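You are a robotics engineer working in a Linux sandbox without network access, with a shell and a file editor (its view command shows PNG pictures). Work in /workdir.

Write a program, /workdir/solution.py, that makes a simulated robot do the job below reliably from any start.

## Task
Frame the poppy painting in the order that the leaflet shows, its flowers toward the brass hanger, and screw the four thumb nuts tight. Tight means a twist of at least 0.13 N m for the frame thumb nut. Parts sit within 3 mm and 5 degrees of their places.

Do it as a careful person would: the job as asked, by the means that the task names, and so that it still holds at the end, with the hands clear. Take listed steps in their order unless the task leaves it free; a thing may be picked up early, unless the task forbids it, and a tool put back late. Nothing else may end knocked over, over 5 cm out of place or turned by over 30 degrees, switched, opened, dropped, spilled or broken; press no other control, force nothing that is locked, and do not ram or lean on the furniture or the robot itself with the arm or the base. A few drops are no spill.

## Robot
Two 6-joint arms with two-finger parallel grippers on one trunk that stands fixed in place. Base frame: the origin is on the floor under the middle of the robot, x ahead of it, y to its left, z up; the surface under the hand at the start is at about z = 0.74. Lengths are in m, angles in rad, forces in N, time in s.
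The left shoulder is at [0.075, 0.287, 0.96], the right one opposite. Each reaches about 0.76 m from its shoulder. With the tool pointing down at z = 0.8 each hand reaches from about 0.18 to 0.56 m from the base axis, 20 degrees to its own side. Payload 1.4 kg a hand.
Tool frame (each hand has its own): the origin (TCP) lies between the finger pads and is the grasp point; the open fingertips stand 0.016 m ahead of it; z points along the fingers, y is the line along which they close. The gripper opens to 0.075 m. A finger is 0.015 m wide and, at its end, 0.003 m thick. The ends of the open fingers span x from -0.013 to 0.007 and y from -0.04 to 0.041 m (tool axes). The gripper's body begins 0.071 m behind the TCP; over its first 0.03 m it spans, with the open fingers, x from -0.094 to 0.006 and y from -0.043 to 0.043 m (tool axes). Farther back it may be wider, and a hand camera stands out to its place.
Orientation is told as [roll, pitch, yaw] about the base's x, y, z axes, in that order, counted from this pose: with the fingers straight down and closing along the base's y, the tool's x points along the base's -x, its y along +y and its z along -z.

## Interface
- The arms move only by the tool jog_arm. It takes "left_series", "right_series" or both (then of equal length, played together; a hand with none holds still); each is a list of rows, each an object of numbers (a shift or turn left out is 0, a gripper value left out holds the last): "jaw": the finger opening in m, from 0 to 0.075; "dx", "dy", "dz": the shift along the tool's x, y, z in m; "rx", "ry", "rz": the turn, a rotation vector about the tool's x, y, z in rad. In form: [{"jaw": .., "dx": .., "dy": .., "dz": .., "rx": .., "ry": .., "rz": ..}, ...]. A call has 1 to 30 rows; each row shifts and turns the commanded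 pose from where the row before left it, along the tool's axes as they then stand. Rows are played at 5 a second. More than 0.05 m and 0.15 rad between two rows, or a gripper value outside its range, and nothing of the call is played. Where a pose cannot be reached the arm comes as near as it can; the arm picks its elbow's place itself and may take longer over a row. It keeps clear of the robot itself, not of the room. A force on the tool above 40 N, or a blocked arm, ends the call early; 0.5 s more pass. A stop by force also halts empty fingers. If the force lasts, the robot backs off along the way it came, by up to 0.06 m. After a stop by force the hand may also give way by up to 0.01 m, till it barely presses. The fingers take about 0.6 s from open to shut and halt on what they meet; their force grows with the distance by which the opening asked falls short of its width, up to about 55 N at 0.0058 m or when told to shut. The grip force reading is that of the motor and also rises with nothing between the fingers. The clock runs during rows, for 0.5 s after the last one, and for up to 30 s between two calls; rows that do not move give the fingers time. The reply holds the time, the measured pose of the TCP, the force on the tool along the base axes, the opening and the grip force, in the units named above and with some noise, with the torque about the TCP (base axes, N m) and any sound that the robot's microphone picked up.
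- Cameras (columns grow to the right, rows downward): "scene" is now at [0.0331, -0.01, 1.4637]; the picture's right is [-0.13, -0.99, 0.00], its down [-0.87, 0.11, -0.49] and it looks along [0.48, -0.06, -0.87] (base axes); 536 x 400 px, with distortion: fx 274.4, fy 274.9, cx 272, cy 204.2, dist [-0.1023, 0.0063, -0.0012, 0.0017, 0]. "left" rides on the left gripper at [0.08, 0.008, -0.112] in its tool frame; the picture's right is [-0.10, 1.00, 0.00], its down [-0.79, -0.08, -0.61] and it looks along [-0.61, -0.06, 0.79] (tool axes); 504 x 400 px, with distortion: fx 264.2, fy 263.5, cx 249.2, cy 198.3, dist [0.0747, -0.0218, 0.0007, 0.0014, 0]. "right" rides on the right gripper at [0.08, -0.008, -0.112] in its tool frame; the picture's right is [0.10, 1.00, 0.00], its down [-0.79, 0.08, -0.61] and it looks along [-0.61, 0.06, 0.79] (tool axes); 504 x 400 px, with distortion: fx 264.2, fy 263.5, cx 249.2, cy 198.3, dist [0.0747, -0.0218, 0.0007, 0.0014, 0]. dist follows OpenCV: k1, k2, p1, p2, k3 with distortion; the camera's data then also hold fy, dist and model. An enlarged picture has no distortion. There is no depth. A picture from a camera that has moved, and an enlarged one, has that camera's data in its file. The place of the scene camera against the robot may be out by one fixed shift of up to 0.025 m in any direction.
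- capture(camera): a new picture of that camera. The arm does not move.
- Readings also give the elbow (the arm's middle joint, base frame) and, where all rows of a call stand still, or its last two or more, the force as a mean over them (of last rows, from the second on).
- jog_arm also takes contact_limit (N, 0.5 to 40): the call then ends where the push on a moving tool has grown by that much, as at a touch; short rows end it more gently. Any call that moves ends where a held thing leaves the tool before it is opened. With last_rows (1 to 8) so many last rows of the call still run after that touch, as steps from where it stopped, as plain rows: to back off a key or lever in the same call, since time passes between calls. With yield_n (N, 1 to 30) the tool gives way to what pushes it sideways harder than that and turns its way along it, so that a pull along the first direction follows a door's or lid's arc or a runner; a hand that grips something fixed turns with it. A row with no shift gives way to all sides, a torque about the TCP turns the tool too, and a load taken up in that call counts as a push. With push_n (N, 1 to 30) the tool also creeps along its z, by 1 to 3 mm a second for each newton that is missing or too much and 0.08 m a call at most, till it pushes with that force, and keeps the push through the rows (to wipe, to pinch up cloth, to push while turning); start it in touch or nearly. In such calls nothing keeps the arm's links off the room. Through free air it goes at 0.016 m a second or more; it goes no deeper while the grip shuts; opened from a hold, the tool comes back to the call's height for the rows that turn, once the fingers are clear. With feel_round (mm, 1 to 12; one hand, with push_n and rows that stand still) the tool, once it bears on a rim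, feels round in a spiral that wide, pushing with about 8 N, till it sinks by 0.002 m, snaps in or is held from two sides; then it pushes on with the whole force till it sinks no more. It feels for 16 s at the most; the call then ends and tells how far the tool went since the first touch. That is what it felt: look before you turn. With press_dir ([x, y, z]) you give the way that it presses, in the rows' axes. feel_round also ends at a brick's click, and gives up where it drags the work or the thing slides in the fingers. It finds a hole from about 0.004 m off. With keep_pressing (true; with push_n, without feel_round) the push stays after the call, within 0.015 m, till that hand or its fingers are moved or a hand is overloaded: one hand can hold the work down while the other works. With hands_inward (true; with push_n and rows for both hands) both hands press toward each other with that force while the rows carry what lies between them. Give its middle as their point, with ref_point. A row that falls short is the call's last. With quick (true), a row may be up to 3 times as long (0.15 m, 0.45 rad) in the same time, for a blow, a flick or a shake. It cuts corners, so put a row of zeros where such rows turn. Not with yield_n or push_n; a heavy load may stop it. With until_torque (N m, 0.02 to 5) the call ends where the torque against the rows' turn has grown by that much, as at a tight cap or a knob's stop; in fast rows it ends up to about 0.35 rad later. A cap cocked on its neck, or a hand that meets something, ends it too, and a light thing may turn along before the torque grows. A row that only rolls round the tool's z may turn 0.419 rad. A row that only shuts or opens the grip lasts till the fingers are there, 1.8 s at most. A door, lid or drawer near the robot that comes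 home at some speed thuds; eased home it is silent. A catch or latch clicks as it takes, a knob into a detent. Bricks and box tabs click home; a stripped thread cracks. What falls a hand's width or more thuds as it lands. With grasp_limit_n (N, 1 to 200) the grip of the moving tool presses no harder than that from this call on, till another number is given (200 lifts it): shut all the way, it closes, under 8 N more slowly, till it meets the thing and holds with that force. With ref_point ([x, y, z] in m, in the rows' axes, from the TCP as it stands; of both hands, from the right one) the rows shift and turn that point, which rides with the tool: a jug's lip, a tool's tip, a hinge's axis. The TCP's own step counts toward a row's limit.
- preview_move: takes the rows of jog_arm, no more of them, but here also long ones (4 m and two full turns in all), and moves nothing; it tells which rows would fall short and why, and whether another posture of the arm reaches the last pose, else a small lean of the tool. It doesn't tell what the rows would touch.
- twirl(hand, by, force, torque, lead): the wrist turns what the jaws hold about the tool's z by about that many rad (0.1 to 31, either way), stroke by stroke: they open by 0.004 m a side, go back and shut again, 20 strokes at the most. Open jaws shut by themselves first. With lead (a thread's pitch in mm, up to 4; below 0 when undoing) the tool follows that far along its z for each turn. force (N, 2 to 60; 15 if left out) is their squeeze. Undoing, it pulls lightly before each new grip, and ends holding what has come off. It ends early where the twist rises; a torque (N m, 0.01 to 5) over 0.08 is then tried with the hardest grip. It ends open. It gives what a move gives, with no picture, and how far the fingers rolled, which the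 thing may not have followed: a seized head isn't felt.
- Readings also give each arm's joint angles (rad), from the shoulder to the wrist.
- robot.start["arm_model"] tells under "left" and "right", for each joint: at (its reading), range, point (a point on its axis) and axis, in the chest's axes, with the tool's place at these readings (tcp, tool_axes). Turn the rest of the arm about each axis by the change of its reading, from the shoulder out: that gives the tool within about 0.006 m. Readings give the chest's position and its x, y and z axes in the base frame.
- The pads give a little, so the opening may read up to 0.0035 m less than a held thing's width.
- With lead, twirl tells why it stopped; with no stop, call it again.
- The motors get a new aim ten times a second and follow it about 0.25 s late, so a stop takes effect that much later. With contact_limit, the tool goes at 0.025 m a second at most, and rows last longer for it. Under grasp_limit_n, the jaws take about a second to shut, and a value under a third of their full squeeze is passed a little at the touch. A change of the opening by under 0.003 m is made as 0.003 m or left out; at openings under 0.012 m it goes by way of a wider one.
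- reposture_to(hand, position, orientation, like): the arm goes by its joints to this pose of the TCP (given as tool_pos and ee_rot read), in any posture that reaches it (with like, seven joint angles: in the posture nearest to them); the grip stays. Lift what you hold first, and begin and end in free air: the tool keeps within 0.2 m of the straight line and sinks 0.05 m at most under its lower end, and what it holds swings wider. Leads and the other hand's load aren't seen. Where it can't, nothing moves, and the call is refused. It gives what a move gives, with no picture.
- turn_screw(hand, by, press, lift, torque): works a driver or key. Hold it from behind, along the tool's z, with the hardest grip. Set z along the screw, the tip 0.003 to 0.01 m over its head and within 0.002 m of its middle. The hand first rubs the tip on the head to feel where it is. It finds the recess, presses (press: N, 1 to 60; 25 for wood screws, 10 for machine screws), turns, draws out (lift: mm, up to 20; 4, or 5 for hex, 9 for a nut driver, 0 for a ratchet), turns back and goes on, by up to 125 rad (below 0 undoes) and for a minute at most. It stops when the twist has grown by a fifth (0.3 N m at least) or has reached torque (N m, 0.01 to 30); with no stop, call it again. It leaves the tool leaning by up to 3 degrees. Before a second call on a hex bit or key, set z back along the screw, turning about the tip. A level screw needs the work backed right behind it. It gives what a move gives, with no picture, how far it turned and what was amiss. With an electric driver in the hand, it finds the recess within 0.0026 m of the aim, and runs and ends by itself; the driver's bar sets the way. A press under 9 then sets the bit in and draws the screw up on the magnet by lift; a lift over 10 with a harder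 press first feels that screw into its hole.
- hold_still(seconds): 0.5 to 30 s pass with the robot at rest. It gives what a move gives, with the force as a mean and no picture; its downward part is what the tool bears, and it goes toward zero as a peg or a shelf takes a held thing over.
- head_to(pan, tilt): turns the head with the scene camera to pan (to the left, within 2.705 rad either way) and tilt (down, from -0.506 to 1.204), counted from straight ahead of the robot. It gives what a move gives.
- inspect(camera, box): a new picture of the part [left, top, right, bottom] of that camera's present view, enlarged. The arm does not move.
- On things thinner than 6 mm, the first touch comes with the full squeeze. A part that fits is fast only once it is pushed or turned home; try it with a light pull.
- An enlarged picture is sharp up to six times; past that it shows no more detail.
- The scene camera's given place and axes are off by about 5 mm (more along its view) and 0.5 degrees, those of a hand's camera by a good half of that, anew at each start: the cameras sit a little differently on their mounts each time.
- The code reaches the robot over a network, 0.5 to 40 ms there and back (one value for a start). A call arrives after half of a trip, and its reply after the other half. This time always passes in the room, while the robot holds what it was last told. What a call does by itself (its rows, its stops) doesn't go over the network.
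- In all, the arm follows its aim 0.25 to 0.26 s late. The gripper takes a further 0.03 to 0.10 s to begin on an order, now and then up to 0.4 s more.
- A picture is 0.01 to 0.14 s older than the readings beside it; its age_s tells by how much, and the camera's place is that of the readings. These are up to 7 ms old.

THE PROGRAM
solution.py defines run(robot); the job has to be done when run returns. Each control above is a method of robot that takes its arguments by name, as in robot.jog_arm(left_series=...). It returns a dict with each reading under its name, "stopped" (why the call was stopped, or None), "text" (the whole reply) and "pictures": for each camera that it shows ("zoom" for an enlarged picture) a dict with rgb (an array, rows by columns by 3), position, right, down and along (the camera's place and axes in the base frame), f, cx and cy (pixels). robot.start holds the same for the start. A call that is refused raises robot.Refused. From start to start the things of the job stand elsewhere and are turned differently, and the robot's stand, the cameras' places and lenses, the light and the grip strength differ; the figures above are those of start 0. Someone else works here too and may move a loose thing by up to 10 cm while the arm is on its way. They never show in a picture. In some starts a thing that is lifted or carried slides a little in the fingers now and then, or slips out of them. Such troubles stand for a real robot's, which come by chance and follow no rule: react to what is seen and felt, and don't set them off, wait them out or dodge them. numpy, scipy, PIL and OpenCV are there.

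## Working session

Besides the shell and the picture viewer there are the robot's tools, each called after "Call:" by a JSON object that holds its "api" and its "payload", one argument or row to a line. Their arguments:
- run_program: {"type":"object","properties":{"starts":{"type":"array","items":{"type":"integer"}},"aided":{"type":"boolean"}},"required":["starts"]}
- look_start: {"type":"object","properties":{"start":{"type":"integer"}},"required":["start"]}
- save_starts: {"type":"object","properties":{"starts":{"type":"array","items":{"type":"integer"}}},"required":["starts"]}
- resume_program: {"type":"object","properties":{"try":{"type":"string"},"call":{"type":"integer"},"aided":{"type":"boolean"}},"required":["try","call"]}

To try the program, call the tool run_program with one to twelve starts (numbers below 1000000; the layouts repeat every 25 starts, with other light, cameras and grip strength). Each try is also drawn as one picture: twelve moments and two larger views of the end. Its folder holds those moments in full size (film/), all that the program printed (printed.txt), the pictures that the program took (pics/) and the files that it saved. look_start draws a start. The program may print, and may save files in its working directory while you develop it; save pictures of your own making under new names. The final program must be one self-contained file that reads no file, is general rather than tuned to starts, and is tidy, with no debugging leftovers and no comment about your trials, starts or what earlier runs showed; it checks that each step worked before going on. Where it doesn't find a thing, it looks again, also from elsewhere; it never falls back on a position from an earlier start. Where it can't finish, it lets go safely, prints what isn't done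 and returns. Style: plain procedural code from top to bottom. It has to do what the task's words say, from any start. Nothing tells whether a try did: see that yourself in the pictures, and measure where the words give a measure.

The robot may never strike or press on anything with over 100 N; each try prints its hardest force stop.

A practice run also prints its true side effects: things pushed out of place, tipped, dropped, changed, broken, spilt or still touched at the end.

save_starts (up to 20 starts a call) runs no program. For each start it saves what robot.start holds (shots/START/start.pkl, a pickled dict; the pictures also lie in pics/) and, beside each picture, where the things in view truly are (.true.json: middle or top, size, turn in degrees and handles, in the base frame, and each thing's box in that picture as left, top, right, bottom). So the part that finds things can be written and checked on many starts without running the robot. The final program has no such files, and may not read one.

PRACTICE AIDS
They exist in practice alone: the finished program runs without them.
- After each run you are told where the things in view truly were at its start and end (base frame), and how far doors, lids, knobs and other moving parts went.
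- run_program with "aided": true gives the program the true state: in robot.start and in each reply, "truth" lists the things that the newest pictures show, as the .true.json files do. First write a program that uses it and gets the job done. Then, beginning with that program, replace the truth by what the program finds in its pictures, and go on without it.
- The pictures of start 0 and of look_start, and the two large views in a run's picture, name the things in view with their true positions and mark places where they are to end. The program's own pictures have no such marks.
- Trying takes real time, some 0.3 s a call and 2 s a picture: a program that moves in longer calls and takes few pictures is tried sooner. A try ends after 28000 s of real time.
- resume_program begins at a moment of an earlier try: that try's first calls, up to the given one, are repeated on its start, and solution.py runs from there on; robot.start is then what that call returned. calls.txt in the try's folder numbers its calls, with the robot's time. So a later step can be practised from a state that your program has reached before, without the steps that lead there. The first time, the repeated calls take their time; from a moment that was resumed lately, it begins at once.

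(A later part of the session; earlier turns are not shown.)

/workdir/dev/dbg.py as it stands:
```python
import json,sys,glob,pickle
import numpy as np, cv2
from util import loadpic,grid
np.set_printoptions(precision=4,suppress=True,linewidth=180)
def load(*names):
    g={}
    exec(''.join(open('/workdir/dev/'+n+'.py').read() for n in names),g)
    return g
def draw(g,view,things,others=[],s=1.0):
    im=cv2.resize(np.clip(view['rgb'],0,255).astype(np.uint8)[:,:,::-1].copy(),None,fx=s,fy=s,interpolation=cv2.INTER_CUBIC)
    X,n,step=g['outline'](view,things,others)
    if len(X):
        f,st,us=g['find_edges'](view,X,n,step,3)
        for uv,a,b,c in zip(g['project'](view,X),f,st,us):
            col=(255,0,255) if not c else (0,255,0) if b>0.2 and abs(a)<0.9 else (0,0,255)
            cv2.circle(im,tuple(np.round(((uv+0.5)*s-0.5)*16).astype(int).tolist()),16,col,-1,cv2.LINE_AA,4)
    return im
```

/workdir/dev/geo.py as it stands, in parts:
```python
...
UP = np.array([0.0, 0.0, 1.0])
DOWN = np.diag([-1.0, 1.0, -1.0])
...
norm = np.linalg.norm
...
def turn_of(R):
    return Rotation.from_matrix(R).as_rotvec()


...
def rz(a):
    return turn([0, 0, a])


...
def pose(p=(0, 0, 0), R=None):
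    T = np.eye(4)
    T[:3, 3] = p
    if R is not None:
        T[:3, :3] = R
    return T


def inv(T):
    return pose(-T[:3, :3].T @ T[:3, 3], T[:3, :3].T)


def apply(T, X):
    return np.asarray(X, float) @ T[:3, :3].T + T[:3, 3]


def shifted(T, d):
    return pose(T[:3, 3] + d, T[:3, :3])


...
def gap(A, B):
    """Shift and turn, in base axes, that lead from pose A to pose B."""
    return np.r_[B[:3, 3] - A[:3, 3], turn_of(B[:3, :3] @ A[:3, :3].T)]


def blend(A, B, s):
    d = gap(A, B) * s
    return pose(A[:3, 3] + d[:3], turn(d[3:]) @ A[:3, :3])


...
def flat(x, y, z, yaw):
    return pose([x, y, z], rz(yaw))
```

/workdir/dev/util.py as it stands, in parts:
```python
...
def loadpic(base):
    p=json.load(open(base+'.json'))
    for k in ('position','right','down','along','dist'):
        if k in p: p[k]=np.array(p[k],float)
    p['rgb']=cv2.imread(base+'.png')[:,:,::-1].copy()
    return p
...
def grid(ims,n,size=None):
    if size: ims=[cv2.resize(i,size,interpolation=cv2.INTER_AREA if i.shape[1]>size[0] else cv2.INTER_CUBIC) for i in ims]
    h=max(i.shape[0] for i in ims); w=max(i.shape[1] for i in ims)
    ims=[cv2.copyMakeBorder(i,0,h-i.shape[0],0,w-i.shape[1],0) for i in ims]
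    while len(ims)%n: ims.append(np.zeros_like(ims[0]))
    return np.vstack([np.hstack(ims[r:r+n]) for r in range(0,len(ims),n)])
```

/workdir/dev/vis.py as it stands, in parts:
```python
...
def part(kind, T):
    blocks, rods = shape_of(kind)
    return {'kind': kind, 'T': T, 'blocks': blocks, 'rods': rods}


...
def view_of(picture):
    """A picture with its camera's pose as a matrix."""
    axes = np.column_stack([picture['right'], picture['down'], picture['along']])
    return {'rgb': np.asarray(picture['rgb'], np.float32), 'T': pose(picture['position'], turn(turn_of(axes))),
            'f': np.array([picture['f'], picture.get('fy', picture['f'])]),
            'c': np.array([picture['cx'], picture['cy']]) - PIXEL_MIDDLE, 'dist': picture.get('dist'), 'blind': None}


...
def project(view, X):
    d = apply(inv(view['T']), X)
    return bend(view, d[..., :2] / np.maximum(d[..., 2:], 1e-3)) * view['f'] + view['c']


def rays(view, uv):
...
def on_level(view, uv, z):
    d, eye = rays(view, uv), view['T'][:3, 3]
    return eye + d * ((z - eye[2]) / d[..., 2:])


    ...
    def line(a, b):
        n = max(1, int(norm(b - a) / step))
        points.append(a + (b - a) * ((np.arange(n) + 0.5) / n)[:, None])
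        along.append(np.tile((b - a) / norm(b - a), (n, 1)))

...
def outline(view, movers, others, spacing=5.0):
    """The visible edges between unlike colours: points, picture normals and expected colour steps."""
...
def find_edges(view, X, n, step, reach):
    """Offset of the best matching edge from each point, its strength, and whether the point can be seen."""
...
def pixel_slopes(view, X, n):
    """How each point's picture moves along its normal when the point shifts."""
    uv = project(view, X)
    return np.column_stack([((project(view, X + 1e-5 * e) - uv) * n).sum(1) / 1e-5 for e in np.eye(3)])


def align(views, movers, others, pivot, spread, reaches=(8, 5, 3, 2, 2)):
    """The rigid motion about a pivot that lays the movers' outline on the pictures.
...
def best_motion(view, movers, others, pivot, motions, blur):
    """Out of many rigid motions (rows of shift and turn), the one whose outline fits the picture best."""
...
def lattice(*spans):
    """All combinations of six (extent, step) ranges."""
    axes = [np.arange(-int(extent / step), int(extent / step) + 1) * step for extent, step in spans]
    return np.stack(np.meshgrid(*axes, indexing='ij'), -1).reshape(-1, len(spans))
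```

View /tmp/a.png

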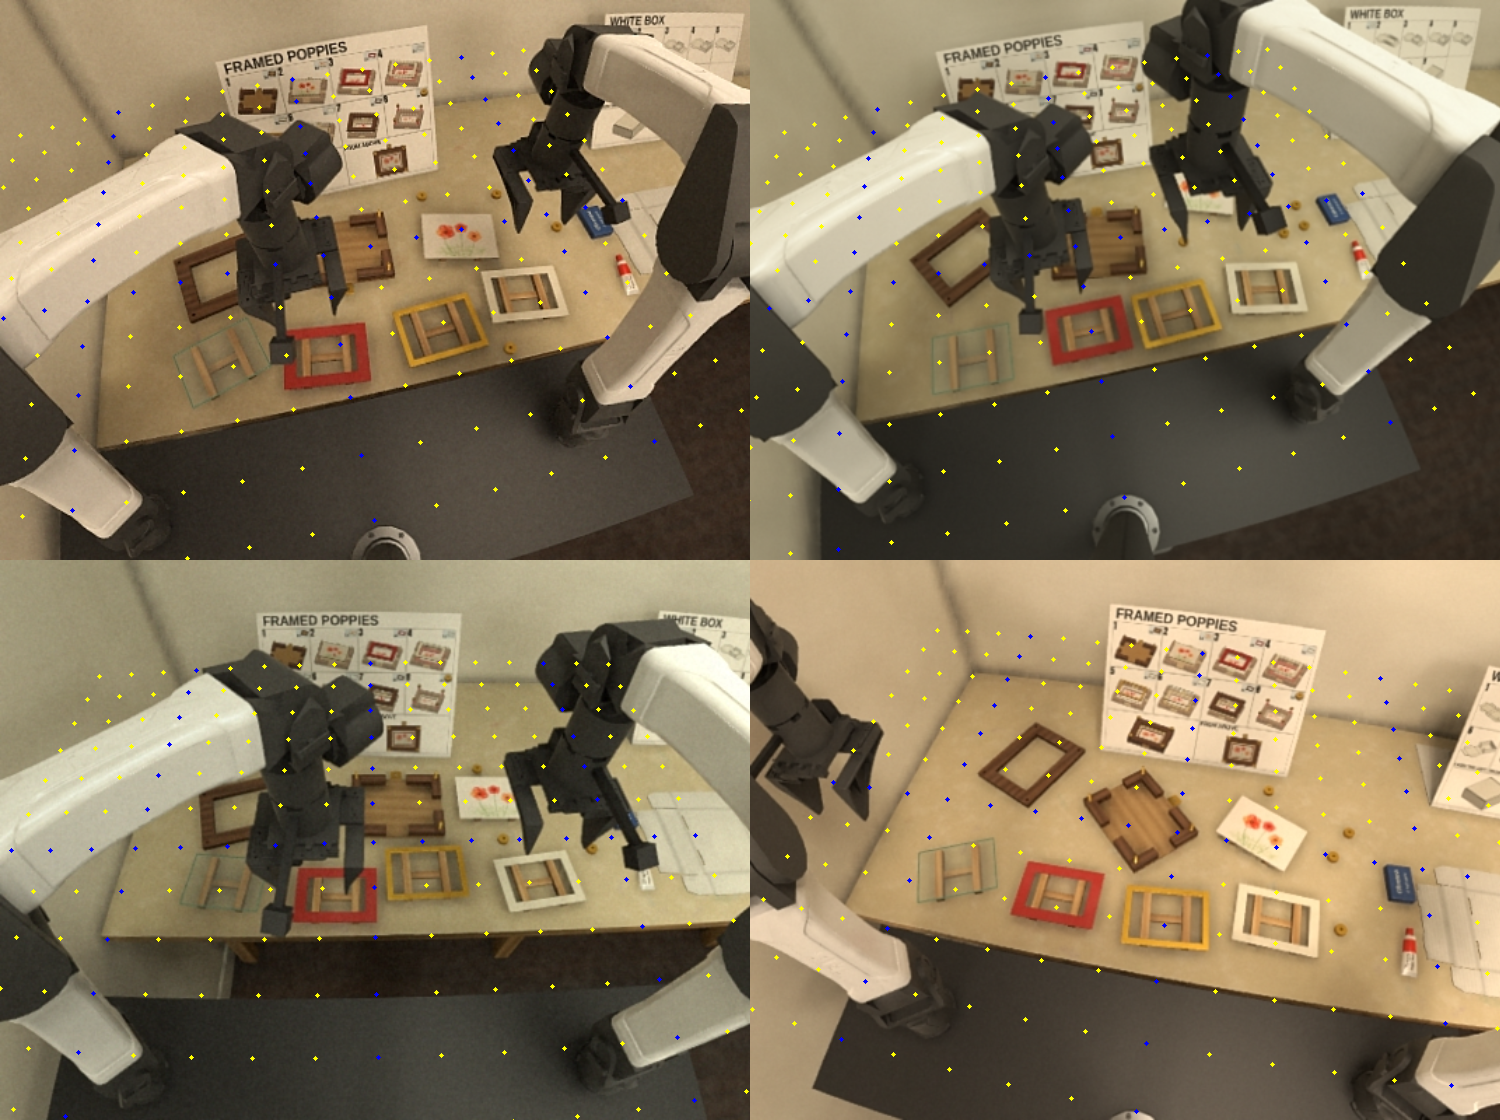

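View /workdir/runs/006_start1/film.png

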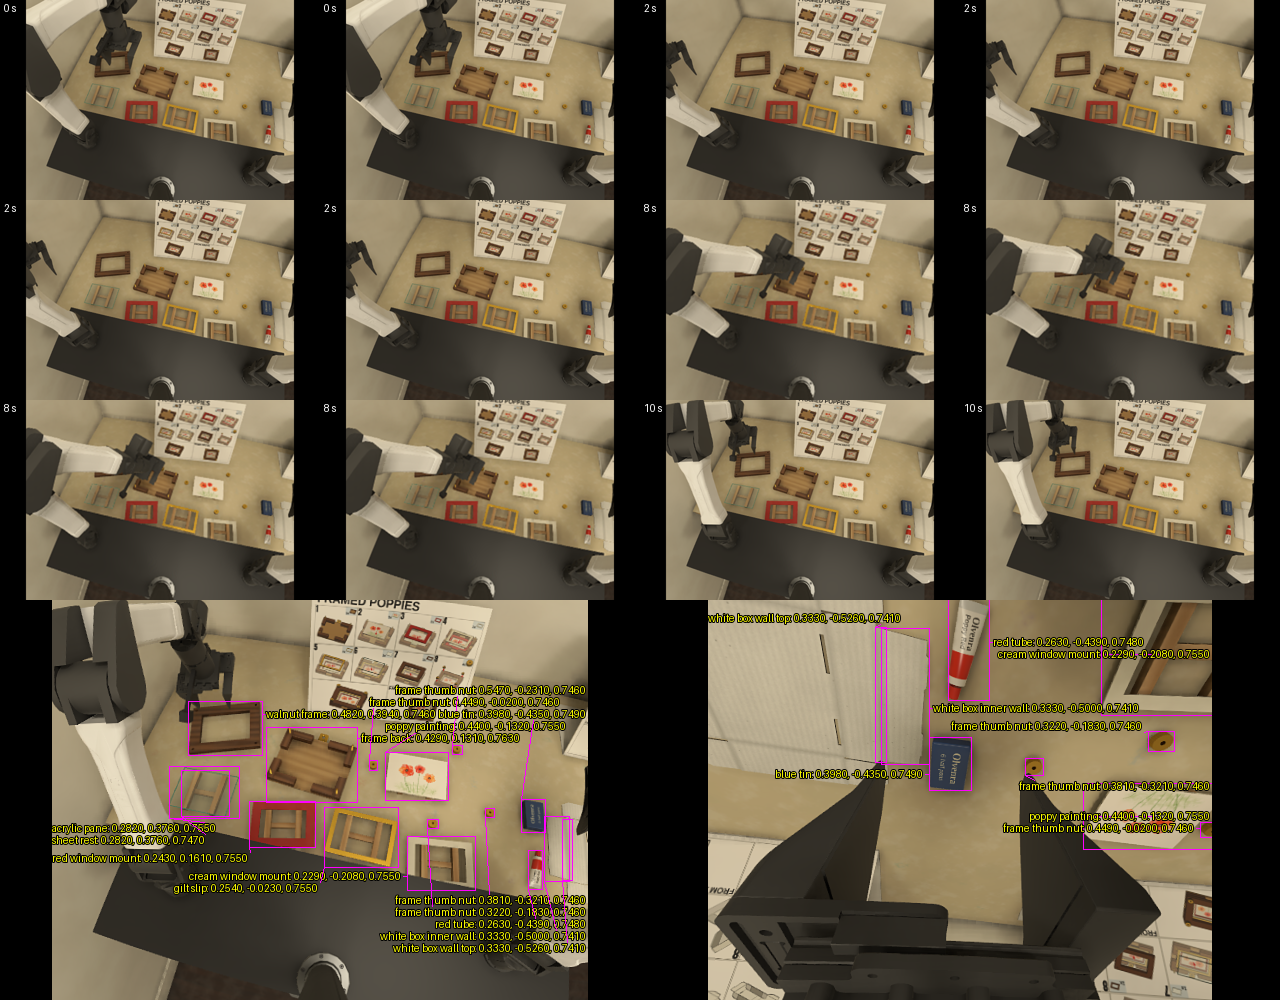

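```bash
cd /workdir/dev; python3 - <<'E'
from dbg import *
g=load('geo','vis'); globals().update(g)
def V(s): return view_of(loadpic(f'../shots/{s}/pics/000_scene'))
v=V(6); P=lambda x,y,ox=0,oy=560:np.array([(x-ox)/1.4,(y-oy)/1.4])
print('skirting',on_level(v,P(236,960),0),on_level(v,P(228,998),0),'table corner',on_level(v,P(103,936),.74), 'leaflet',on_level(v,P(452,757),.74))
for z in (0.85,0.87,0.89,0.91): print('plate',z,on_level(v,P(400,995),z),on_level(v,P(48,1120),z))
v=V(3)
print('corners',on_level(v,P(975,672,750),.74),on_level(v,P(847,914,750),.74),'leaflet',on_level(v,P(1100,752,750),.74),on_level(v,P(1290,776,750),.74))
for z in (0.85,0.87,0.89,0.91): print('plate',z,on_level(v,P(813,1088,750),z),on_level(v,P(885,930,750),z),on_level(v,P(1200,985,750),z))
# wall corner line: direction of rays in plan
for u in ((938,565),(970,660)):
    d=rays(v,P(*u,750)); print(v['T'][:3,3], d[1]/d[0])
v=V(2); print('s2',on_level(v,P(99,447,0,0),.74),on_level(v,P(437,168,0,0),.74))
for z in (0.85,0.87,0.89,0.91): print('plate',z,on_level(v,P(692,494,0,0),z),on_level(v,P(655,405,0,0),z))
# plate from left camera of start 0 (top of picture)
v=view_of(loadpic('../shots/0/pics/000_left'))
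E
```

```text
skirting [0.4904 0.5009 0.    ] [0.3571 0.5113 0.    ] table corner [0.3069 0.5122 0.74  ] leaflet [ 0.7323 -0.1874  0.74  ]
plate 0.85 [ 0.1732 -0.033   0.85  ] [-0.0009  0.4497  0.85  ]
plate 0.87 [ 0.1689 -0.032   0.87  ] [0.0004 0.4351 0.87  ]
plate 0.89 [ 0.1645 -0.031   0.89  ] [0.0016 0.4204 0.89  ]
plate 0.91 [ 0.1601 -0.03    0.91  ] [0.0029 0.4058 0.91  ]
corners [0.9197 0.6021 0.74  ] [0.2103 0.5962 0.74  ] leaflet [0.6864 0.2006 0.74  ] [ 0.6926 -0.2312  0.74  ]
plate 0.85 [-0.067   0.4415  0.85  ] [0.172  0.4304 0.85  ] [ 0.1801 -0.0605  0.85  ]
plate 0.87 [-0.0637  0.4276  0.87  ] [0.1675 0.4169 0.87  ] [ 0.1754 -0.0581  0.87  ]
plate 0.89 [-0.0604  0.4137  0.89  ] [0.1631 0.4033 0.89  ] [ 0.1706 -0.0557  0.89  ]
plate 0.91 [-0.0571  0.3999  0.91  ] [0.1586 0.3898 0.91  ] [ 0.1659 -0.0532  0.91  ]
[0.0343 0.0141 1.4654] 0.6664971057876952
[0.0343 0.0141 1.4654] 0.6668709536899743
s2 [0.1993 0.4525 0.74  ] [ 0.6829 -0.2988  0.74  ]
plate 0.85 [-0.0805 -0.449   0.85  ] [ 0.0532 -0.4528  0.85  ]
plate 0.87 [-0.0769 -0.4349  0.87  ] [ 0.0524 -0.4386  0.87  ]
plate 0.89 [-0.0733 -0.4208  0.89  ] [ 0.0517 -0.4243  0.89  ]
plate 0.91 [-0.0697 -0.4067  0.91  ] [ 0.0509 -0.4101  0.91  ]
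```

```bash
cd /workdir/dev; cat > kin.py <<'E'

# ---------------------------------------------------------------- the arms

SIDE = {'left': 1.0, 'right': -1.0}
LIMITS = np.array([[-2.583, 3.019], [-1.535, 2.059], [0.035, 3.054], [-1.535, 1.535], [0.035, 3.106], [-2.059, 2.059]])
UPPER, FORE, FORE_BEND = 0.264, np.hypot(0.06, 0.245), np.arctan2(0.06, 0.245)
WRIST_TO_TCP = np.array([0.044, 0.0, 0.1663])


def shoulder(hand):
    return np.array([0.06, 0.3 * SIDE[hand], 0.96])


def spin(axis, a):
    c, s = np.cos(a), np.sin(a)
    if axis == 0:
        return np.array([[1, 0, 0], [0, c, -s], [0, s, c]])
    if axis == 1:
        return np.array([[c, 0, s], [0, 1, 0], [-s, 0, c]])
    return np.array([[c, -s, 0], [s, c, 0], [0, 0, 1]])


def chain(hand, q):
    """The tool's pose, and a point and the axis of each joint."""
    m = -SIDE[hand]
    R = spin(2, m * q[0])
    points, axes = [shoulder(hand)], [m * UP]
    p = points[0] + 0.02 * R[:, 0]
    for angle, link in zip(q[1:4], ([0, 0, UPPER], [-0.06, 0, 0.245], [0, 0, 0.074])):
        points.append(p)
        axes.append(R[:, 1])
        R = R @ spin(1, angle)
        p = p + R @ link
    axes.append(m * R[:, 0])
    R = R @ spin(0, m * (q[4] - np.pi / 2)) @ spin(2, m * q[5])
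    return pose(p + R @ WRIST_TO_TCP, R), np.array(points + [p, p]), np.array(axes + [m * R[:, 2]])


def forward(hand, q):
    return chain(hand, q)[0]


def jacobian(hand, q):
    T, points, axes = chain(hand, q)
    return np.vstack([np.cross(axes, T[:3, 3] - points).T, axes.T])


def inverse(hand, T):
    """Joint angles for a tool pose, and how far they stay from the limits (below 0: out of reach)."""
    m = -SIDE[hand]
    wrist = T[:3, 3] - T[:3, :3] @ WRIST_TO_TCP - shoulder(hand)
    swing = np.arctan2(wrist[1], wrist[0])
    L = spin(2, -swing) @ T[:3, :3]
    side = np.arccos(np.clip(m * L[1, 2], -1, 1))
    pitch = np.arctan2(L[0, 2], L[2, 2]) % (2 * np.pi)
    rest = (spin(1, pitch) @ spin(0, m * (side - np.pi / 2))).T @ L
    u, w = np.hypot(wrist[0], wrist[1]) - 0.02 - 0.074 * np.sin(pitch), wrist[2] - 0.074 * np.cos(pitch)
    d = np.hypot(u, w)
    elbow = np.arccos(np.clip((d * d - UPPER ** 2 - FORE ** 2) / (2 * UPPER * FORE), -1, 1))
    lean = np.arctan2(u, w) - np.arctan2(FORE * np.sin(elbow), UPPER + FORE * np.cos(elbow))
    q = np.array([m * swing, lean, elbow + FORE_BEND, pitch - lean - elbow - FORE_BEND, side,
                  m * np.arctan2(rest[1, 0], rest[0, 0])])
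    return q, min((q - LIMITS[:, 0]).min(), (LIMITS[:, 1] - q).min(), 10 * (UPPER + FORE - d))


def tool_axes(heading, lean, roll=0.0):
    """Fingers that lean from straight down toward a heading; with no roll they close on a level line."""
    return spin(2, heading) @ spin(1, -lean) @ DOWN @ spin(2, roll)


def read_pose(reply, hand):
    return pose(reply[hand + '_tool_pos'], Rotation.from_euler('xyz', reply[hand + '_ee_rot']).as_matrix() @ DOWN)

E
cat > exp3.py <<'E'
import pickle
def rows_between(A,B,step=0.03,tn=0.12):
    d=gap(A,B); n=int(max(1,np.ceil(norm(d[:3])/step),np.ceil(norm(d[3:])/tn)))
    P=[blend(A,B,i/n) for i in range(n+1)]; rows=[]
    for a,b in zip(P,P[1:]):
        D=inv(a)@b; rows.append(dict(zip(('dx','dy','dz','rx','ry','rz'),map(float,np.r_[D[:3,3],turn_of(D[:3,:3])]))))
    return rows
def run(robot):
    log=[]; rng=np.random.default_rng(1)
    cmd={h:read_pose(robot.start,h) for h in SIDE}
    def rep(h,T):
        q,_=inverse(h,T)
        r=robot.reposture_to(hand=h,position=T[:3,3].tolist(),orientation=Rotation.from_matrix(T[:3,:3]@DOWN).as_euler('xyz').tolist(),like=np.insert(q,2,0).tolist()); cmd[h]=T
        return r
    def jog(h,T):
        r=robot.jog_arm(**{h+'_series':rows_between(cmd[h],T)+[{'dx':0}]*2}); cmd[h]=T; return r
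    def shot(tag,h,r):
        c=robot.capture(camera=h); p=c['pictures'][h]
        log.append(dict(tag=tag,hand=h,cmd=cmd[h],r={k:v for k,v in r.items() if k!='pictures'},c={k:v for k,v in c.items() if k!='pictures'},pic=p))
    park={'left':pose([0.16,0.40,1.02],rz(0.5)@DOWN),'right':pose([0.16,-0.45,1.02],rz(-0.8)@DOWN)}
    for h in SIDE: rep(h,park[h])
    s=robot.capture(camera='scene'); sv=view_of(s['pictures']['scene']); truth=s.get('truth')
    zs=[s['pictures']['scene']]
    for y in (0.3,0.0,-0.3):
        u,v=project(sv,[0.45,y+0.05,0.75])
        zs.append(robot.inspect(camera='scene',box=[int(u-94),int(v-70),int(u+94),int(v+70)])['pictures']['zoom'])
    for h in ('right','left'):
        n=0
        while n<22:
            c=np.array([rng.uniform(0.34,0.56),rng.uniform(-0.25,0.15) if h=='right' else rng.uniform(0,0.35),0.755])
            R=tool_axes(rng.uniform(-1.3,1.3),rng.uniform(0,0.9),rng.uniform(-1.5,1.5)*(n%2))
            T=pose(c-R@[0.02,0,rng.uniform(0.10,0.18)],R); q,mg=inverse(h,T)
            W=chain(h,q)[1][-1]
            if mg<0.1 or T[2,3]<0.86 or W[1]>0.45 or T[0,3]<0.25 or apply(T,[0.08,0,-0.11])[0]<0.22: continue
            try: rep(h,T)
            except robot.Refused: continue
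            r=jog(h,T); shot('rand',h,r); n+=1
        if h=='right':
            T0=pose([0.40,-0.15,0.88],DOWN); rep(h,T0); q0,_=inverse(h,T0)
            for j in range(6):
                for sg in (1,-1):
                    jog(h,forward(h,q0+np.eye(6)[j]*0.08*sg)); r=jog(h,T0); shot(f'j{j}{sg:+d}',h,r)
        rep(h,park[h])
    pickle.dump(dict(log=log,scene=zs,truth=truth,start=robot.start),open('log.pkl','wb'))
E
cat geo.py kin.py vis.py exp3.py > ../solution.py
```

```text
(no output)
```

Call:
{"api": "run_program", "payload": {
  "starts": [4,5],
  "aided": true
}}

```text
start 4: the program ran to its end; ended at 139 s after 177 calls; force stops 0; side effects: none; picture: runs/007_start4/film.png
truly, at the start (base frame, m): frame back middle [0.539, 0.132, 0.763], turned -91.0 degrees; poppy painting middle [0.524, -0.191, 0.755], turned -80.0 degrees; red window mount middle [0.353, 0.194, 0.755], turned -77.0 degrees; cream window mount middle [0.345, -0.209, 0.755], turned -79.0 degrees; gilt slip middle [0.348, -0.003, 0.755], turned -100.0 degrees; acrylic pane middle [0.349, 0.374, 0.755], turned -88.0 degrees; walnut frame middle [0.55, 0.343, 0.746], turned 174.0 degrees; frame thumb nut middle [0.335, -0.338, 0.746], turned 70.0 degrees; frame thumb nut middle [0.588, -0.058, 0.746], turned -7.0 degrees; frame thumb nut middle [0.567, -0.301, 0.746], turned 91.0 degrees; frame thumb nut middle [0.636, -0.067, 0.746], turned -155.0 degrees; sheet rest middle [0.353, 0.194, 0.747], turned -77.0 degrees; red tube middle [0.363, -0.439, 0.748], turned -5.0 degrees; white box right front ear middle [0.328, -0.551, 0.741], turned to -0.0 degrees (shut 90.0, open 0.0); sheet rest middle [0.349, 0.374, 0.747], turned -88.0 degrees; white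 box inner wall middle [0.433, -0.5, 0.741], turned to -0.0 degrees (shut 90.0, open 0.0)
truly, at the end (base frame, m): frame back middle [0.539, 0.132, 0.763], turned -91.0 degrees; poppy painting middle [0.524, -0.191, 0.755], turned -80.0 degrees; red window mount middle [0.353, 0.194, 0.755], turned -77.0 degrees; cream window mount middle [0.345, -0.209, 0.755], turned -79.0 degrees; gilt slip middle [0.348, -0.003, 0.755], turned -100.0 degrees; acrylic pane middle [0.349, 0.374, 0.755], turned -88.0 degrees; walnut frame middle [0.55, 0.343, 0.746], turned 174.0 degrees; frame thumb nut middle [0.335, -0.338, 0.746], turned 70.0 degrees; frame thumb nut middle [0.588, -0.058, 0.746], turned -7.0 degrees; frame thumb nut middle [0.567, -0.301, 0.746], turned 91.0 degrees; frame thumb nut middle [0.636, -0.067, 0.746], turned -155.0 degrees; sheet rest middle [0.349, 0.374, 0.747], turned -88.0 degrees; white box right front ear middle [0.328, -0.551, 0.741], turned to -0.0 degrees (shut 90.0, open 0.0); red tube middle [0.363, -0.439, 0.748], turned -5.0 degrees; white box right side middle [0.328, -0.653, 0.741], turned to -0.0 degrees (shut 90.0, open 0.0); white box inner wall middle [0.433, -0.5, 0.741], turned to -0.0 degrees (shut 90.0, open 0.0)
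truly, parts that move: white box right front ear turns from 90 (shut) to 0 (open) degrees: -0 at the start, -0 to -0 on the way, -0 at the end; white box inner wall turns from 90 (shut) to 0 (open) degrees: -0 at the start, -0 to -0 on the way, -0 at the end; white box wall top turns from 90 (shut) to 0 (open) degrees: -0 at the start, -0 to -0 on the way, -0 at the end; white box front wall turns from 90 (shut) to 0 (open) degrees: -0 at the start, -0 to -0 on the way, -0 at the end; white box right side turns from 90 (shut) to 0 (open) degrees: -0 at the start, -0 to -0 on the way, -0 at the end

start 5: the program ran to its end; ended at 142 s after 177 calls; force stops 0; side effects: none; picture: runs/007_start5/film.png
truly, at the start (base frame, m): frame back middle [0.52, 0.101, 0.763], turned -96.0 degrees; poppy painting middle [0.491, -0.17, 0.755], turned -89.0 degrees; red window mount middle [0.33, 0.156, 0.755], turned -98.0 degrees; cream window mount middle [0.336, -0.22, 0.755], turned -89.0 degrees; gilt slip middle [0.336, -0.026, 0.755], turned -89.0 degrees; acrylic pane middle [0.335, 0.351, 0.755], turned -89.0 degrees; walnut frame middle [0.552, 0.381, 0.746], turned -22.0 degrees; frame thumb nut middle [0.598, -0.038, 0.746], turned -45.0 degrees; frame thumb nut middle [0.613, -0.25, 0.746], turned 163.0 degrees; frame thumb nut middle [0.486, -0.379, 0.746], turned 118.0 degrees; frame thumb nut middle [0.527, -0.3, 0.746], turned -100.0 degrees; sheet rest middle [0.33, 0.156, 0.747], turned -98.0 degrees; red tube middle [0.363, -0.439, 0.748], turned -5.0 degrees; sheet rest middle [0.335, 0.351, 0.747], turned -89.0 degrees; white box right front ear middle [0.328, -0.551, 0.741], turned to -0.0 degrees (shut 90.0, open 0.0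); sheet rest middle [0.336, -0.026, 0.747], turned -89.0 degrees
truly, at the end (base frame, m): frame back middle [0.52, 0.101, 0.763], turned -96.0 degrees; poppy painting middle [0.491, -0.17, 0.755], turned -89.0 degrees; red window mount middle [0.33, 0.156, 0.755], turned -98.0 degrees; cream window mount middle [0.336, -0.22, 0.755], turned -89.0 degrees; gilt slip middle [0.336, -0.026, 0.755], turned -89.0 degrees; acrylic pane middle [0.335, 0.351, 0.755], turned -89.0 degrees; walnut frame middle [0.552, 0.381, 0.746], turned -22.0 degrees; frame thumb nut middle [0.598, -0.038, 0.746], turned -45.0 degrees; frame thumb nut middle [0.613, -0.25, 0.746], turned 163.0 degrees; frame thumb nut middle [0.486, -0.379, 0.746], turned 118.0 degrees; frame thumb nut middle [0.527, -0.3, 0.746], turned -100.0 degrees; sheet rest middle [0.335, 0.351, 0.747], turned -89.0 degrees; white box right front ear middle [0.328, -0.551, 0.741], turned to -0.0 degrees (shut 90.0, open 0.0); red tube middle [0.363, -0.439, 0.748], turned -5.0 degrees; white box right side middle [0.328, -0.653, 0.741], turned to -0.0 degrees (shut 90.0, open 0.0); white box inner wall middle [0.433, -0.5, 0.741], turned to -0.0 degrees (shut 90.0, open 0.0)
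truly, parts that move: white box right front ear turns from 90 (shut) to 0 (open) degrees: -0 at the start, -0 to -0 on the way, -0 at the end; white box inner wall turns from 90 (shut) to 0 (open) degrees: -0 at the start, -0 to -0 on the way, -0 at the end; white box wall top turns from 90 (shut) to 0 (open) degrees: -0 at the start, -0 to -0 on the way, -0 at the end; white box front wall turns from 90 (shut) to 0 (open) degrees: -0 at the start, -0 to -0 on the way, -0 at the end; white box right side turns from 90 (shut) to 0 (open) degrees: -0 at the start, -0 to -0 on the way, -0 at the end
```

```bash
cd /workdir/dev; cat > t3.py <<'E'
from dbg import *
g=load('geo','kin','vis'); globals().update(g)
KIND={'frame back':'back','poppy painting':'painting','red window mount':'red','cream window mount':'cream','gilt slip':'gilt','acrylic pane':'pane','walnut frame':'frame','frame thumb nut':'nut','sheet rest':'rest'}
def things_of(truth):
    out=[]
    for t in truth:
        if t['name'] in KIND and t['name']!='sheet rest':
            k=KIND[t['name']]; z=0.754 if k in THICK else 0.74; T=flat(t['centre'][0],t['centre'][1],z,np.radians(t['yaw']))
            out.append(part(k,T))
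            if k in THICK: out.append(part('rest',shifted(T,[0,0,-0.014])))
    return out
def blind_of(v):
    a=cv2.GaussianBlur(v['rgb'],(0,0),1)+4; ref=np.median(a[340:390,170:330].reshape(-1,3),0)
    L=np.log(a/ref); m=((L[...,0]-L[...,2])<0.22)&(L.mean(2)<0.55)
    return cv2.dilate(cv2.morphologyEx(m.astype(np.uint8),cv2.MORPH_OPEN,np.ones((3,3))),np.ones((3,3))).astype(np.float32)
def locate(v,things,wide=True):
    T0=v['T'].copy()
    movers=[t for t in things if t['kind']!='rest']; others=[t for t in things if t['kind']=='rest']
    if wide:
        L=lattice((0,1),(0,1),(0,1),(.13,.013),(.13,.013),(.12,.03)); L[:,3:]=L[:,3:]@v['T'][:3,:3].T
        M,s=best_motion(v,movers,others,v['T'][:3,3],L,3); v['T']=inv(M)@v['T']
    M,sh,c,cov=align([v],movers,others,v['T'][:3,3],[.02,.02,.02,.05,.05,.05],(16,10,6,4,3,2,2)); v['T']=inv(M)@v['T']
    return sh,c,cov
if __name__=='__main__':
  for s in (4,5):
    D=pickle.load(open(f'../runs/007_start{s}/log.pkl','rb'))
    things=things_of(D['truth']); vs=[view_of(p) for p in D['scene'][1:]]
    movers=[t for t in things if t['kind']!='rest']; others=[t for t in things if t['kind']=='rest']
    C=vs[0]['T']; C0=C.copy()
    def setc(C):
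        for v in vs: v['T']=C
    setc(C)
    M,_=best_motion(vs[1],movers,others,C[:3,3],lattice((.03,.003),(.03,.003),(.03,.01),(0,1),(0,1),(0,1)),4); C=inv(M)@C; setc(C)
    for it in range(3):
        M,sh,c,cov=align(vs,movers,others,C[:3,3],[.03]*3+[.01]*3,(14,8,5,3) if it==0 else (3,2)); C=inv(M)@C; setc(C)
        print('cam',gap(C0,C),sh,c)
        for t in movers:
            M,sh,c,cov=align(vs,[t],[o for o in things if o is not t],t['T'][:3,3],[.003,.003,1e-6,1e-6,1e-6,.02],(5,3,2)); 
            if it==0: print(t['kind'],gap(t['T'],M@t['T'])[[0,1,5]],round(sh,2),c,end='; ')
            t['T']=M@t['T']
    out=[];ims=[]
    for e in D['log']:
        v=view_of(e['pic']); v['blind']=blind_of(v); T0=v['T'].copy()
        sh,c,cov=locate(v,things)
        h=e['hand']; Tr=read_pose(e['c'],h); mount=inv(Tr)@T0
        out.append(dict(tag=e['tag'],hand=h,cmd=e['cmd'],read=Tr,q=np.delete(e['c'][h+'_joint angles'],2),cam=v['T'],mount=mount,cov=cov,sh=sh,c=c))
        if len(ims)<6: ims.append(draw(g,v,movers,others))
    pickle.dump(out,open(f'/tmp/obs{s}.pkl','wb'))
    print(); print([ (round(o['sh'],2),o['c']) for o in out][:24])
  cv2.imwrite('/tmp/a.png',grid(ims,3))
E
time python3 t3.py | sed 's/np.float64//g'
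```

```text
cam [ 0.0043 -0.0014 -0.0188  0.0004  0.0011 -0.0048] 0.6050632911392405 1196
back [-0.0107  0.0008 -0.0009] 0.88 390; painting [-0.0002 -0.0001 -0.0026] 0.96 152; red [-0.0002 -0.0005  0.0072] 0.74 231; cream [0.0001 0.     0.0004] 0.8 214; gilt [-0.0009 -0.0009 -0.0011] 0.6 192; pane [ 0.0008  0.0002 -0.0065] 0.94 190; frame [0.0006 0.0001 0.002 ] 1.0 289; nut [ 0.0003 -0.0002 -0.    ] 0.8 33; nut [-0.0001  0.0001 -0.    ] 0.75 59; nut [ 0.0002 -0.0002 -0.    ] 0.71 27; nut [-0.      0.0003  0.    ] 0.73 57; cam [ 0.0042 -0.0018 -0.0188  0.0009  0.001  -0.0047] 0.8242152466367713 1840
cam [ 0.0041 -0.0021 -0.0188  0.0012  0.001  -0.0045] 0.8246636771300448 1841Traceback (most recent call last):
  File "/workdir/dev/t3.py", line 45, in <module>
    h=e['hand']; Tr=read_pose(e['c'],h); mount=inv(Tr)@T0
                    ~~~~~~~~~^^^^^^^^^^
  File "<string>", line 156, in read_pose
KeyError: 'right_tool_pos'

real	0m3.729s
user	0m3.824s
sys	0m0.120s
```

View /tmp/a.png

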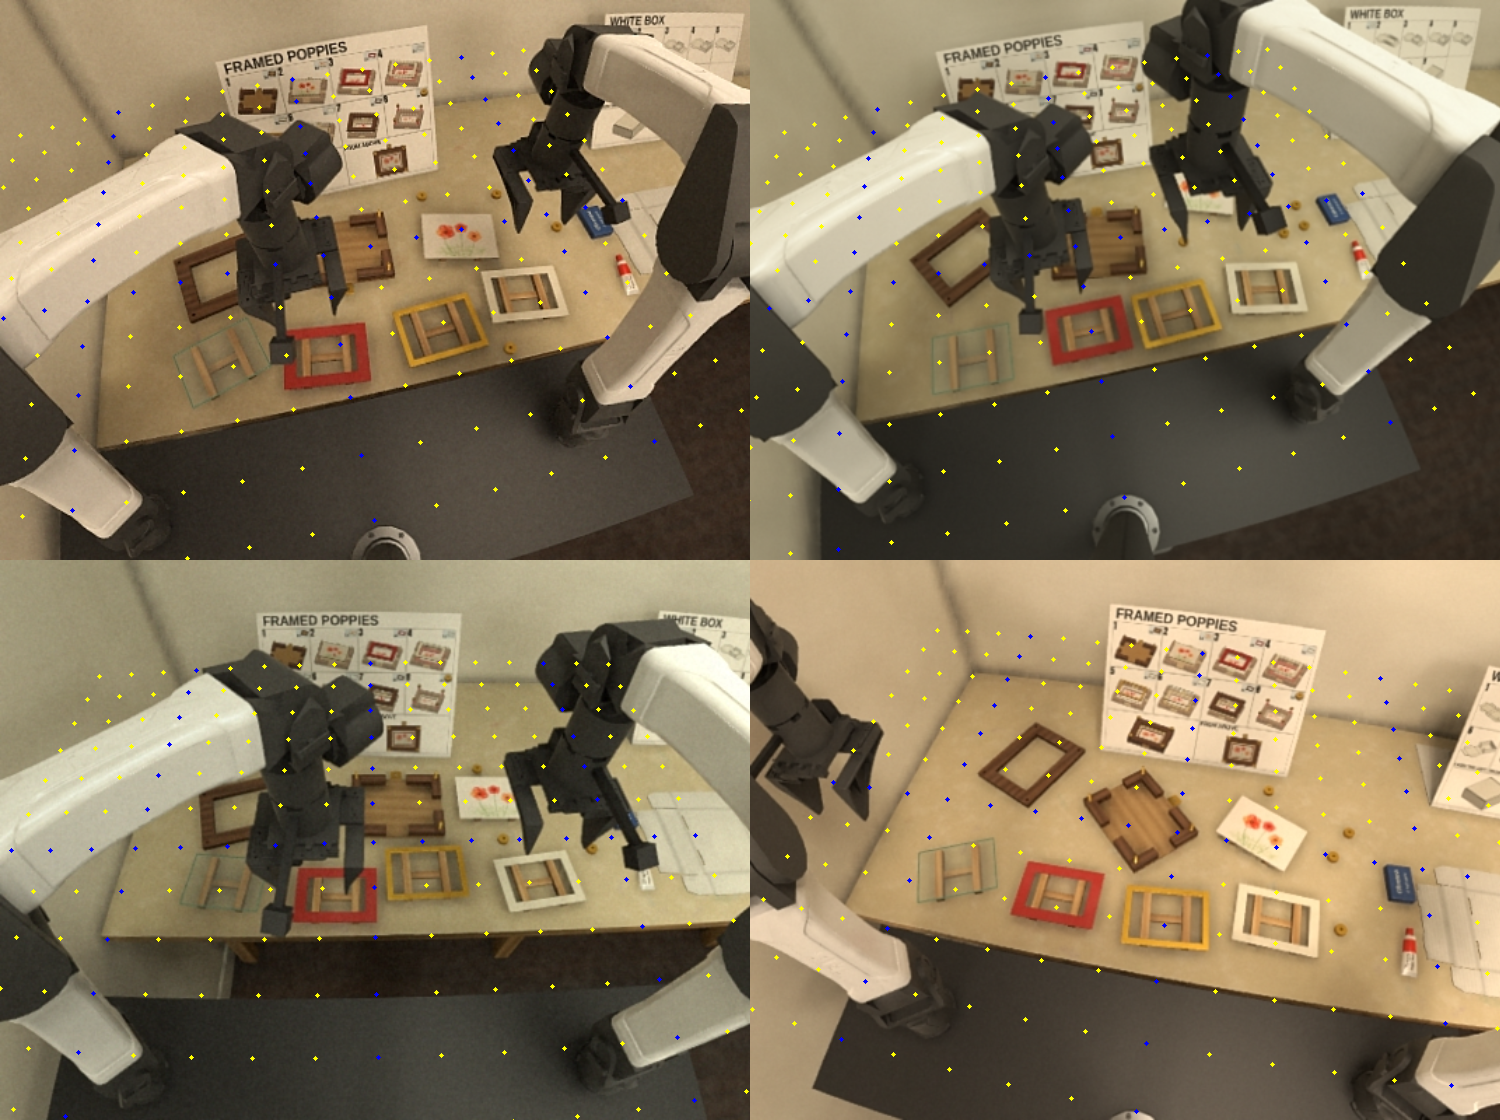

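```bash
cd /workdir/dev; python3 - <<'E'
s=open('t3.py').read()
s=s.replace("read_pose(e['c'],h)","read_pose(e['r'],h)").replace("e['c'][h+","e['r'][h+")
s=s.replace("            out.append(part(k,T))\n","            if k=='back': T=T@pose([0,-0.012,0])\n            out.append(part(k,T))\n")
open('t3.py','w').write(s)
E
time python3 t3.py | sed 's/np.float64//g' | cut -c1-700
```

```text
cam [ 0.0055 -0.0006 -0.0181 -0.0005  0.003  -0.005 ] 0.7345385347288297 1545
back [ 0.0009  0.0005 -0.0011] 0.88 389; painting [-0.0004 -0.     -0.0023] 0.99 156; red [-0.0003 -0.0005  0.0073] 0.73 230; cream [ 0.0001 -0.      0.0006] 0.8 214; gilt [-0.0009 -0.0009 -0.001 ] 0.62 198; pane [ 0.0006  0.0001 -0.0068] 0.93 189; frame [ 0.0001 -0.0002  0.001 ] 1.0 289; nut [ 0.0003 -0.0004 -0.    ] 0.8 33; nut [-0.0004  0.0001 -0.    ] 0.75 59; nut [ 0.     -0.0001 -0.    ] 0.71 27; nut [-0.0004  0.0003  0.    ] 0.73 57; cam [ 0.005  -0.0018 -0.0184  0.0007  0.0023 -0.0045] 0.8179310344827586 1781
cam [ 0.0048 -0.0021 -0.0185  0.0011  0.0021 -0.0044] 0.8242152466367713 1840

[((0.7), 385), ((0.57), 315), ((0.69), 305), ((0.68), 306), ((0.57), 291), ((0.71), 313), ((0.92), 154), ((0.63), 256), ((0.72), 268), ((0.71), 158), ((0.73), 411), ((0.75), 160), ((0.6), 312), ((0.75), 324), ((0.66), 273), ((0.7), 315), ((0.8), 260), ((0.82), 318), ((0.55), 276), ((0.6), 320), ((0.63), 300), ((0.56), 287), ((0.67), 254), ((0.68), 236)]
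cam [ 0.002   0.0055 -0.0077 -0.0053  0.0119  0.0109] 0.7706131078224101 1469
back [0.0011 0.0002 0.0087] 0.86 370; painting [-0.0004  0.0001 -0.0054] 1.0 161; red [ 0.0003 -0.      0.006 ] 0.8 272; cream [-0.0001 -0.0002  0.0061] 0.83 207; gilt [ 0.0001 -0.0011  0.0037] 0.54 186; pane [-0.0002  0.      0.0063] 0.96 236; frame [ 0.0001 -0.0001  0.0069] 1.0 247; nut [-0.0001 -0.      0.    ] 0.72 56; nut [-0.0002  0.0001  0.    ] 0.71 27; nut [ 0.0004  0.0003 -0.    ] 0.7 26; nut [ 0.0003 -0.0003 -0.    ] 0.71 27; cam [ 0.0016  0.0053 -0.0079 -0.0051  0.0114  0.011 ] 0.8211529732183386 1815
cam [ 0.0015  0.005  -0.0079 -0.0048  0.0112  0.0111] 0.8206990467544257 1814

[((0.84), 432), ((0.74), 411), ((0.85), 380), ((0.79), 344), ((0.68), 333), ((0.73), 332), ((0.97), 180), ((0.83), 356), ((0.9), 280), ((0.91), 177), ((0.9), 486), ((0.81), 162), ((0.8), 391), ((0.82), 349), ((0.81), 365), ((0.76), 377), ((0.85), 225), ((0.8), 319), ((0.66), 352), ((0.76), 449), ((0.74), 343), ((0.74), 369), ((0.82), 308), ((0.82), 303)]
real	0m51.446s
user	0m51.710s
sys	0m2.128s
```

```bash
cd /workdir/dev; cat > t4.py <<'E'
from t3 import *
s=4
D=pickle.load(open(f'../runs/007_start{s}/log.pkl','rb')); O=pickle.load(open(f'/tmp/obs{s}.pkl','rb'))
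things=things_of(D['truth'])
for kind in ('red','cream','gilt','painting','pane','frame'):
    th=[t for t in things if t['kind']==kind][0]; oth=[t for t in things if t is not th]
    rows=[];rhs=[]
    for e,o in list(zip(D['log'],O)):
        if o['tag']!='rand': continue
        v=view_of(e['pic']); v['blind']=blind_of(v); v['T']=o['cam']
        X,n,step=outline(v,[th],oth,3.)
        if len(X)<60: continue
        f,st,us=find_edges(v,X,n,step,4); gs=pixel_slopes(v,X,n); L=apply(inv(th['T']),X); gl=gs@th['T'][:3,:3]
        k=st>0.3
        if k.sum()<0.6*len(X): continue
        a,b=(FRAME_X,FRAME_Y) if kind=='frame' else (SHEET_X,SHEET_Y)
        A=np.abs(L); sg=np.sign(L); ex=np.abs(gl[:,0])>np.abs(gl[:,1])
        ox=np.abs(A[:,0]-a)<1e-6; oy=np.abs(A[:,1]-b)<1e-6; outer=ox|oy
        J=np.column_stack([gl[:,0]*sg[:,0]*ox,gl[:,1]*sg[:,1]*oy,gl[:,0]*sg[:,0]*~outer*ex,gl[:,1]*sg[:,1]*~outer*~ex])[k]
        N=np.column_stack([gs[:,:2],np.cross(X-th['T'][:3,3],gs)[:,2]])[k]
        P=np.eye(k.sum())-N@np.linalg.pinv(N); rows.append(P@J); rhs.append(P@f[k])
    J,f=np.vstack(rows),np.concatenate(rhs); w=np.ones(len(f))
    for _ in range(8):
        x=np.linalg.solve(J.T@(J*w[:,None])+np.eye(4),J.T@(w*f)); w=1/(1+((f-J@x)/.5)**2)
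    print(kind,len(rows),x*1000,np.median(abs(f-J@x)))
E
python3 t4.py
cat > t5.py <<'E'
from dbg import *
g=load('geo','kin'); globals().update(g)
from scipy.optimize import least_squares
for s in (4,5):
  O=pickle.load(open(f'/tmp/obs{s}.pkl','rb'))
  for h in ('right','left'):
    o=[e for e in O if e['hand']==h]
    mount=o[0]['mount']
    print(s,h,'mount scatter',np.std([gap(mount,e['mount']) for e in o],0))
    DQ=[];Q=[]
    for e in o:
        qr,_=inverse(h,e['read']); qt,_=inverse(h,e['cam']@inv(e['mount'])); qc,_=inverse(h,e['cmd'])
        if s==4 and h=='right' and (len(Q)<8 or e['tag']!='rand'): print(e['tag'],np.round(qr,2),'true-read',np.degrees(qt-qr).round(2),'cmd-read',np.degrees(qc-qr).round(2))
        DQ.append(qt-qr);Q.append(qr)
    print('mean',np.degrees(np.mean(DQ,0)).round(2),'std',np.degrees(np.std(DQ,0)).round(2))
E
python3 t5.py
```

```text
red 19 [-0.0121 -0.0886 -1.0226  0.0857] 0.2655686397608432
cream 17 [ 0.0395  0.0255 -1.0694 -0.1043] 0.13241042758671348
gilt 19 [ 0.4266 -0.1272 -1.6717 -1.1617] 0.4266748465873689
painting 23 [0.0832 0.4197 0.     0.    ] 0.169446597762491
pane 4 [7.6696 3.479  7.4696 3.0923] 0.0911419501094714
frame 30 [-0.5014 -0.3722  0.412   0.4393] 0.1812814203274299
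4 right mount scatter [0.0003 0.0003 0.0002 0.0009 0.0007 0.0006]
rand [0.92 0.98 0.73 1.36 1.96 1.41] true-read [ 1.    0.64 -1.05  0.95 -0.25 -1.51] cmd-read [-0.23  0.55  0.14  0.14  0.94  0.56]
rand [ 0.44  0.2   1.79  0.91  1.53 -0.24] true-read [ 0.12 -1.61  1.15  0.19 -0.08 -2.38] cmd-read [-0.24 -0.83  0.27 -0.   -0.41 -0.41]
rand [ 0.19 -0.22  2.45  0.22  1.49 -0.11] true-read [ 0.48 -2.34  1.59  0.33  0.22 -2.3 ] cmd-read [-0.36 -0.71  0.79 -0.38 -0.48  0.45]
rand [0.61 0.48 1.43 1.18 1.6  1.14] true-read [ 0.82 -0.74  0.19  0.33 -0.12 -1.35] cmd-read [ 0.2   0.55 -0.43  0.16  0.53  0.56]
rand [ 0.24  0.3   1.79  0.69  1.31 -0.59] true-read [-0.48 -1.51  1.52 -0.18 -0.34 -2.92] cmd-read [-0.16 -0.73  0.41 -0.26 -0.57 -0.18]
rand [ 0.23  0.77  1.11  1.13  1.48 -0.99] true-read [-0.45 -1.46  1.81 -0.71 -0.56 -2.86] cmd-read [-0.27  0.69 -0.37  0.18  0.28 -0.49]
rand [0.29 0.47 1.61 0.76 1.78 0.58] true-read [ 0.27 -1.12  1.01  0.25 -0.48 -1.98] cmd-read [ 0.21 -1.03  0.83 -0.51  0.6   0.47]
rand [0.55 0.29 1.81 0.91 1.81 0.54] true-read [ 0.95 -1.19  0.89  0.32 -0.02 -1.24] cmd-read [ 0.1  -0.71  0.65  0.32  0.64 -0.5 ]
j0+1 [0.38 0.58 1.46 1.09 1.58 0.38] true-read [ 0.62 -1.57  1.41 -0.19 -0.07 -1.86] cmd-read [-0.65  0.56 -0.28  0.24 -0.39 -0.25]
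j0-1 [0.37 0.58 1.46 1.09 1.57 0.37] true-read [ 0.23 -1.64  1.48 -0.24 -0.1  -1.9 ] cmd-read [ 0.41  0.55 -0.46  0.13 -0.08 -0.1 ]
j1+1 [0.37 0.61 1.46 1.09 1.57 0.38] true-read [ 0.27 -1.64  1.69 -0.4  -0.13 -1.87] cmd-read [ 0.06 -1.04 -0.36  0.18 -0.13 -0.22]
j1-1 [0.37 0.58 1.46 1.1  1.57 0.38] true-read [ 0.3  -1.73  1.55 -0.21 -0.08 -1.87] cmd-read [-0.08  0.84 -0.16 -0.19 -0.14 -0.31]
j2+1 [0.37 0.58 1.47 1.1  1.57 0.38] true-read [ 0.31 -1.66  1.53 -0.27 -0.14 -1.85] cmd-read [-0.06  0.5  -0.73 -0.07 -0.13 -0.29]
j2-1 [0.37 0.59 1.45 1.09 1.57 0.38] true-read [ 0.31 -1.77  1.69 -0.35 -0.12 -1.88] cmd-read [-0.04  0.23  0.65  0.08 -0.07 -0.27]
j3+1 [0.37 0.59 1.45 1.1  1.57 0.37] true-read [ 0.44 -1.71  1.58 -0.25 -0.06 -1.79] cmd-read [ 0.06  0.3   0.46 -0.45  0.   -0.05]
j3-1 [0.37 0.59 1.45 1.09 1.57 0.37] true-read [ 0.46 -1.69  1.57 -0.32 -0.13 -1.86] cmd-read [ 0.11  0.15  0.42  0.05  0.   -0.  ]
j4+1 [0.37 0.59 1.45 1.09 1.58 0.37] true-read [ 0.4  -1.71  1.59 -0.26 -0.08 -1.9 ] cmd-read [ 0.09  0.15  0.32  0.21 -0.45 -0.03]
j4-1 [0.37 0.59 1.46 1.09 1.56 0.37] true-read [ 0.41 -1.68  1.58 -0.31 -0.23 -1.87] cmd-read [ 0.04  0.2  -0.35  0.29  0.37 -0.02]
j5+1 [0.37 0.59 1.46 1.09 1.56 0.38] true-read [ 0.41 -1.75  1.68 -0.39 -0.22 -1.86] cmd-read [ 0.08  0.29 -0.42  0.32  0.48 -0.44]
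j5-1 [0.37 0.59 1.46 1.09 1.56 0.37] true-read [ 0.4  -1.64  1.48 -0.23 -0.16 -1.84] cmd-read [-0.01  0.1  -0.2   0.12  0.36  0.27]
mean [ 0.28 -1.46  1.58 -0.32 -0.16 -2.05] std [0.53 0.76 1.41 0.92 0.3  0.55]
4 left mount scatter [0.0002 0.0003 0.0002 0.0008 0.0007 0.0005]
mean [ 1.02 -2.3   2.99 -3.1   0.97 -2.23] std [0.5  1.13 2.03 1.56 0.56 0.65]
5 right mount scatter [0.0003 0.0004 0.0002 0.0006 0.0009 0.0008]
mean [ 0.53 -0.88  1.16 -1.16  2.19  1.05] std [0.3  0.38 0.74 0.62 0.34 0.3 ]
5 left mount scatter [0.0003 0.0002 0.0001 0.001  0.0007 0.0006]
mean [-0.55  5.26 -6.75  6.36  1.07 -3.92] std [1.19 0.88 2.19 1.95 0.52 1.24]
```

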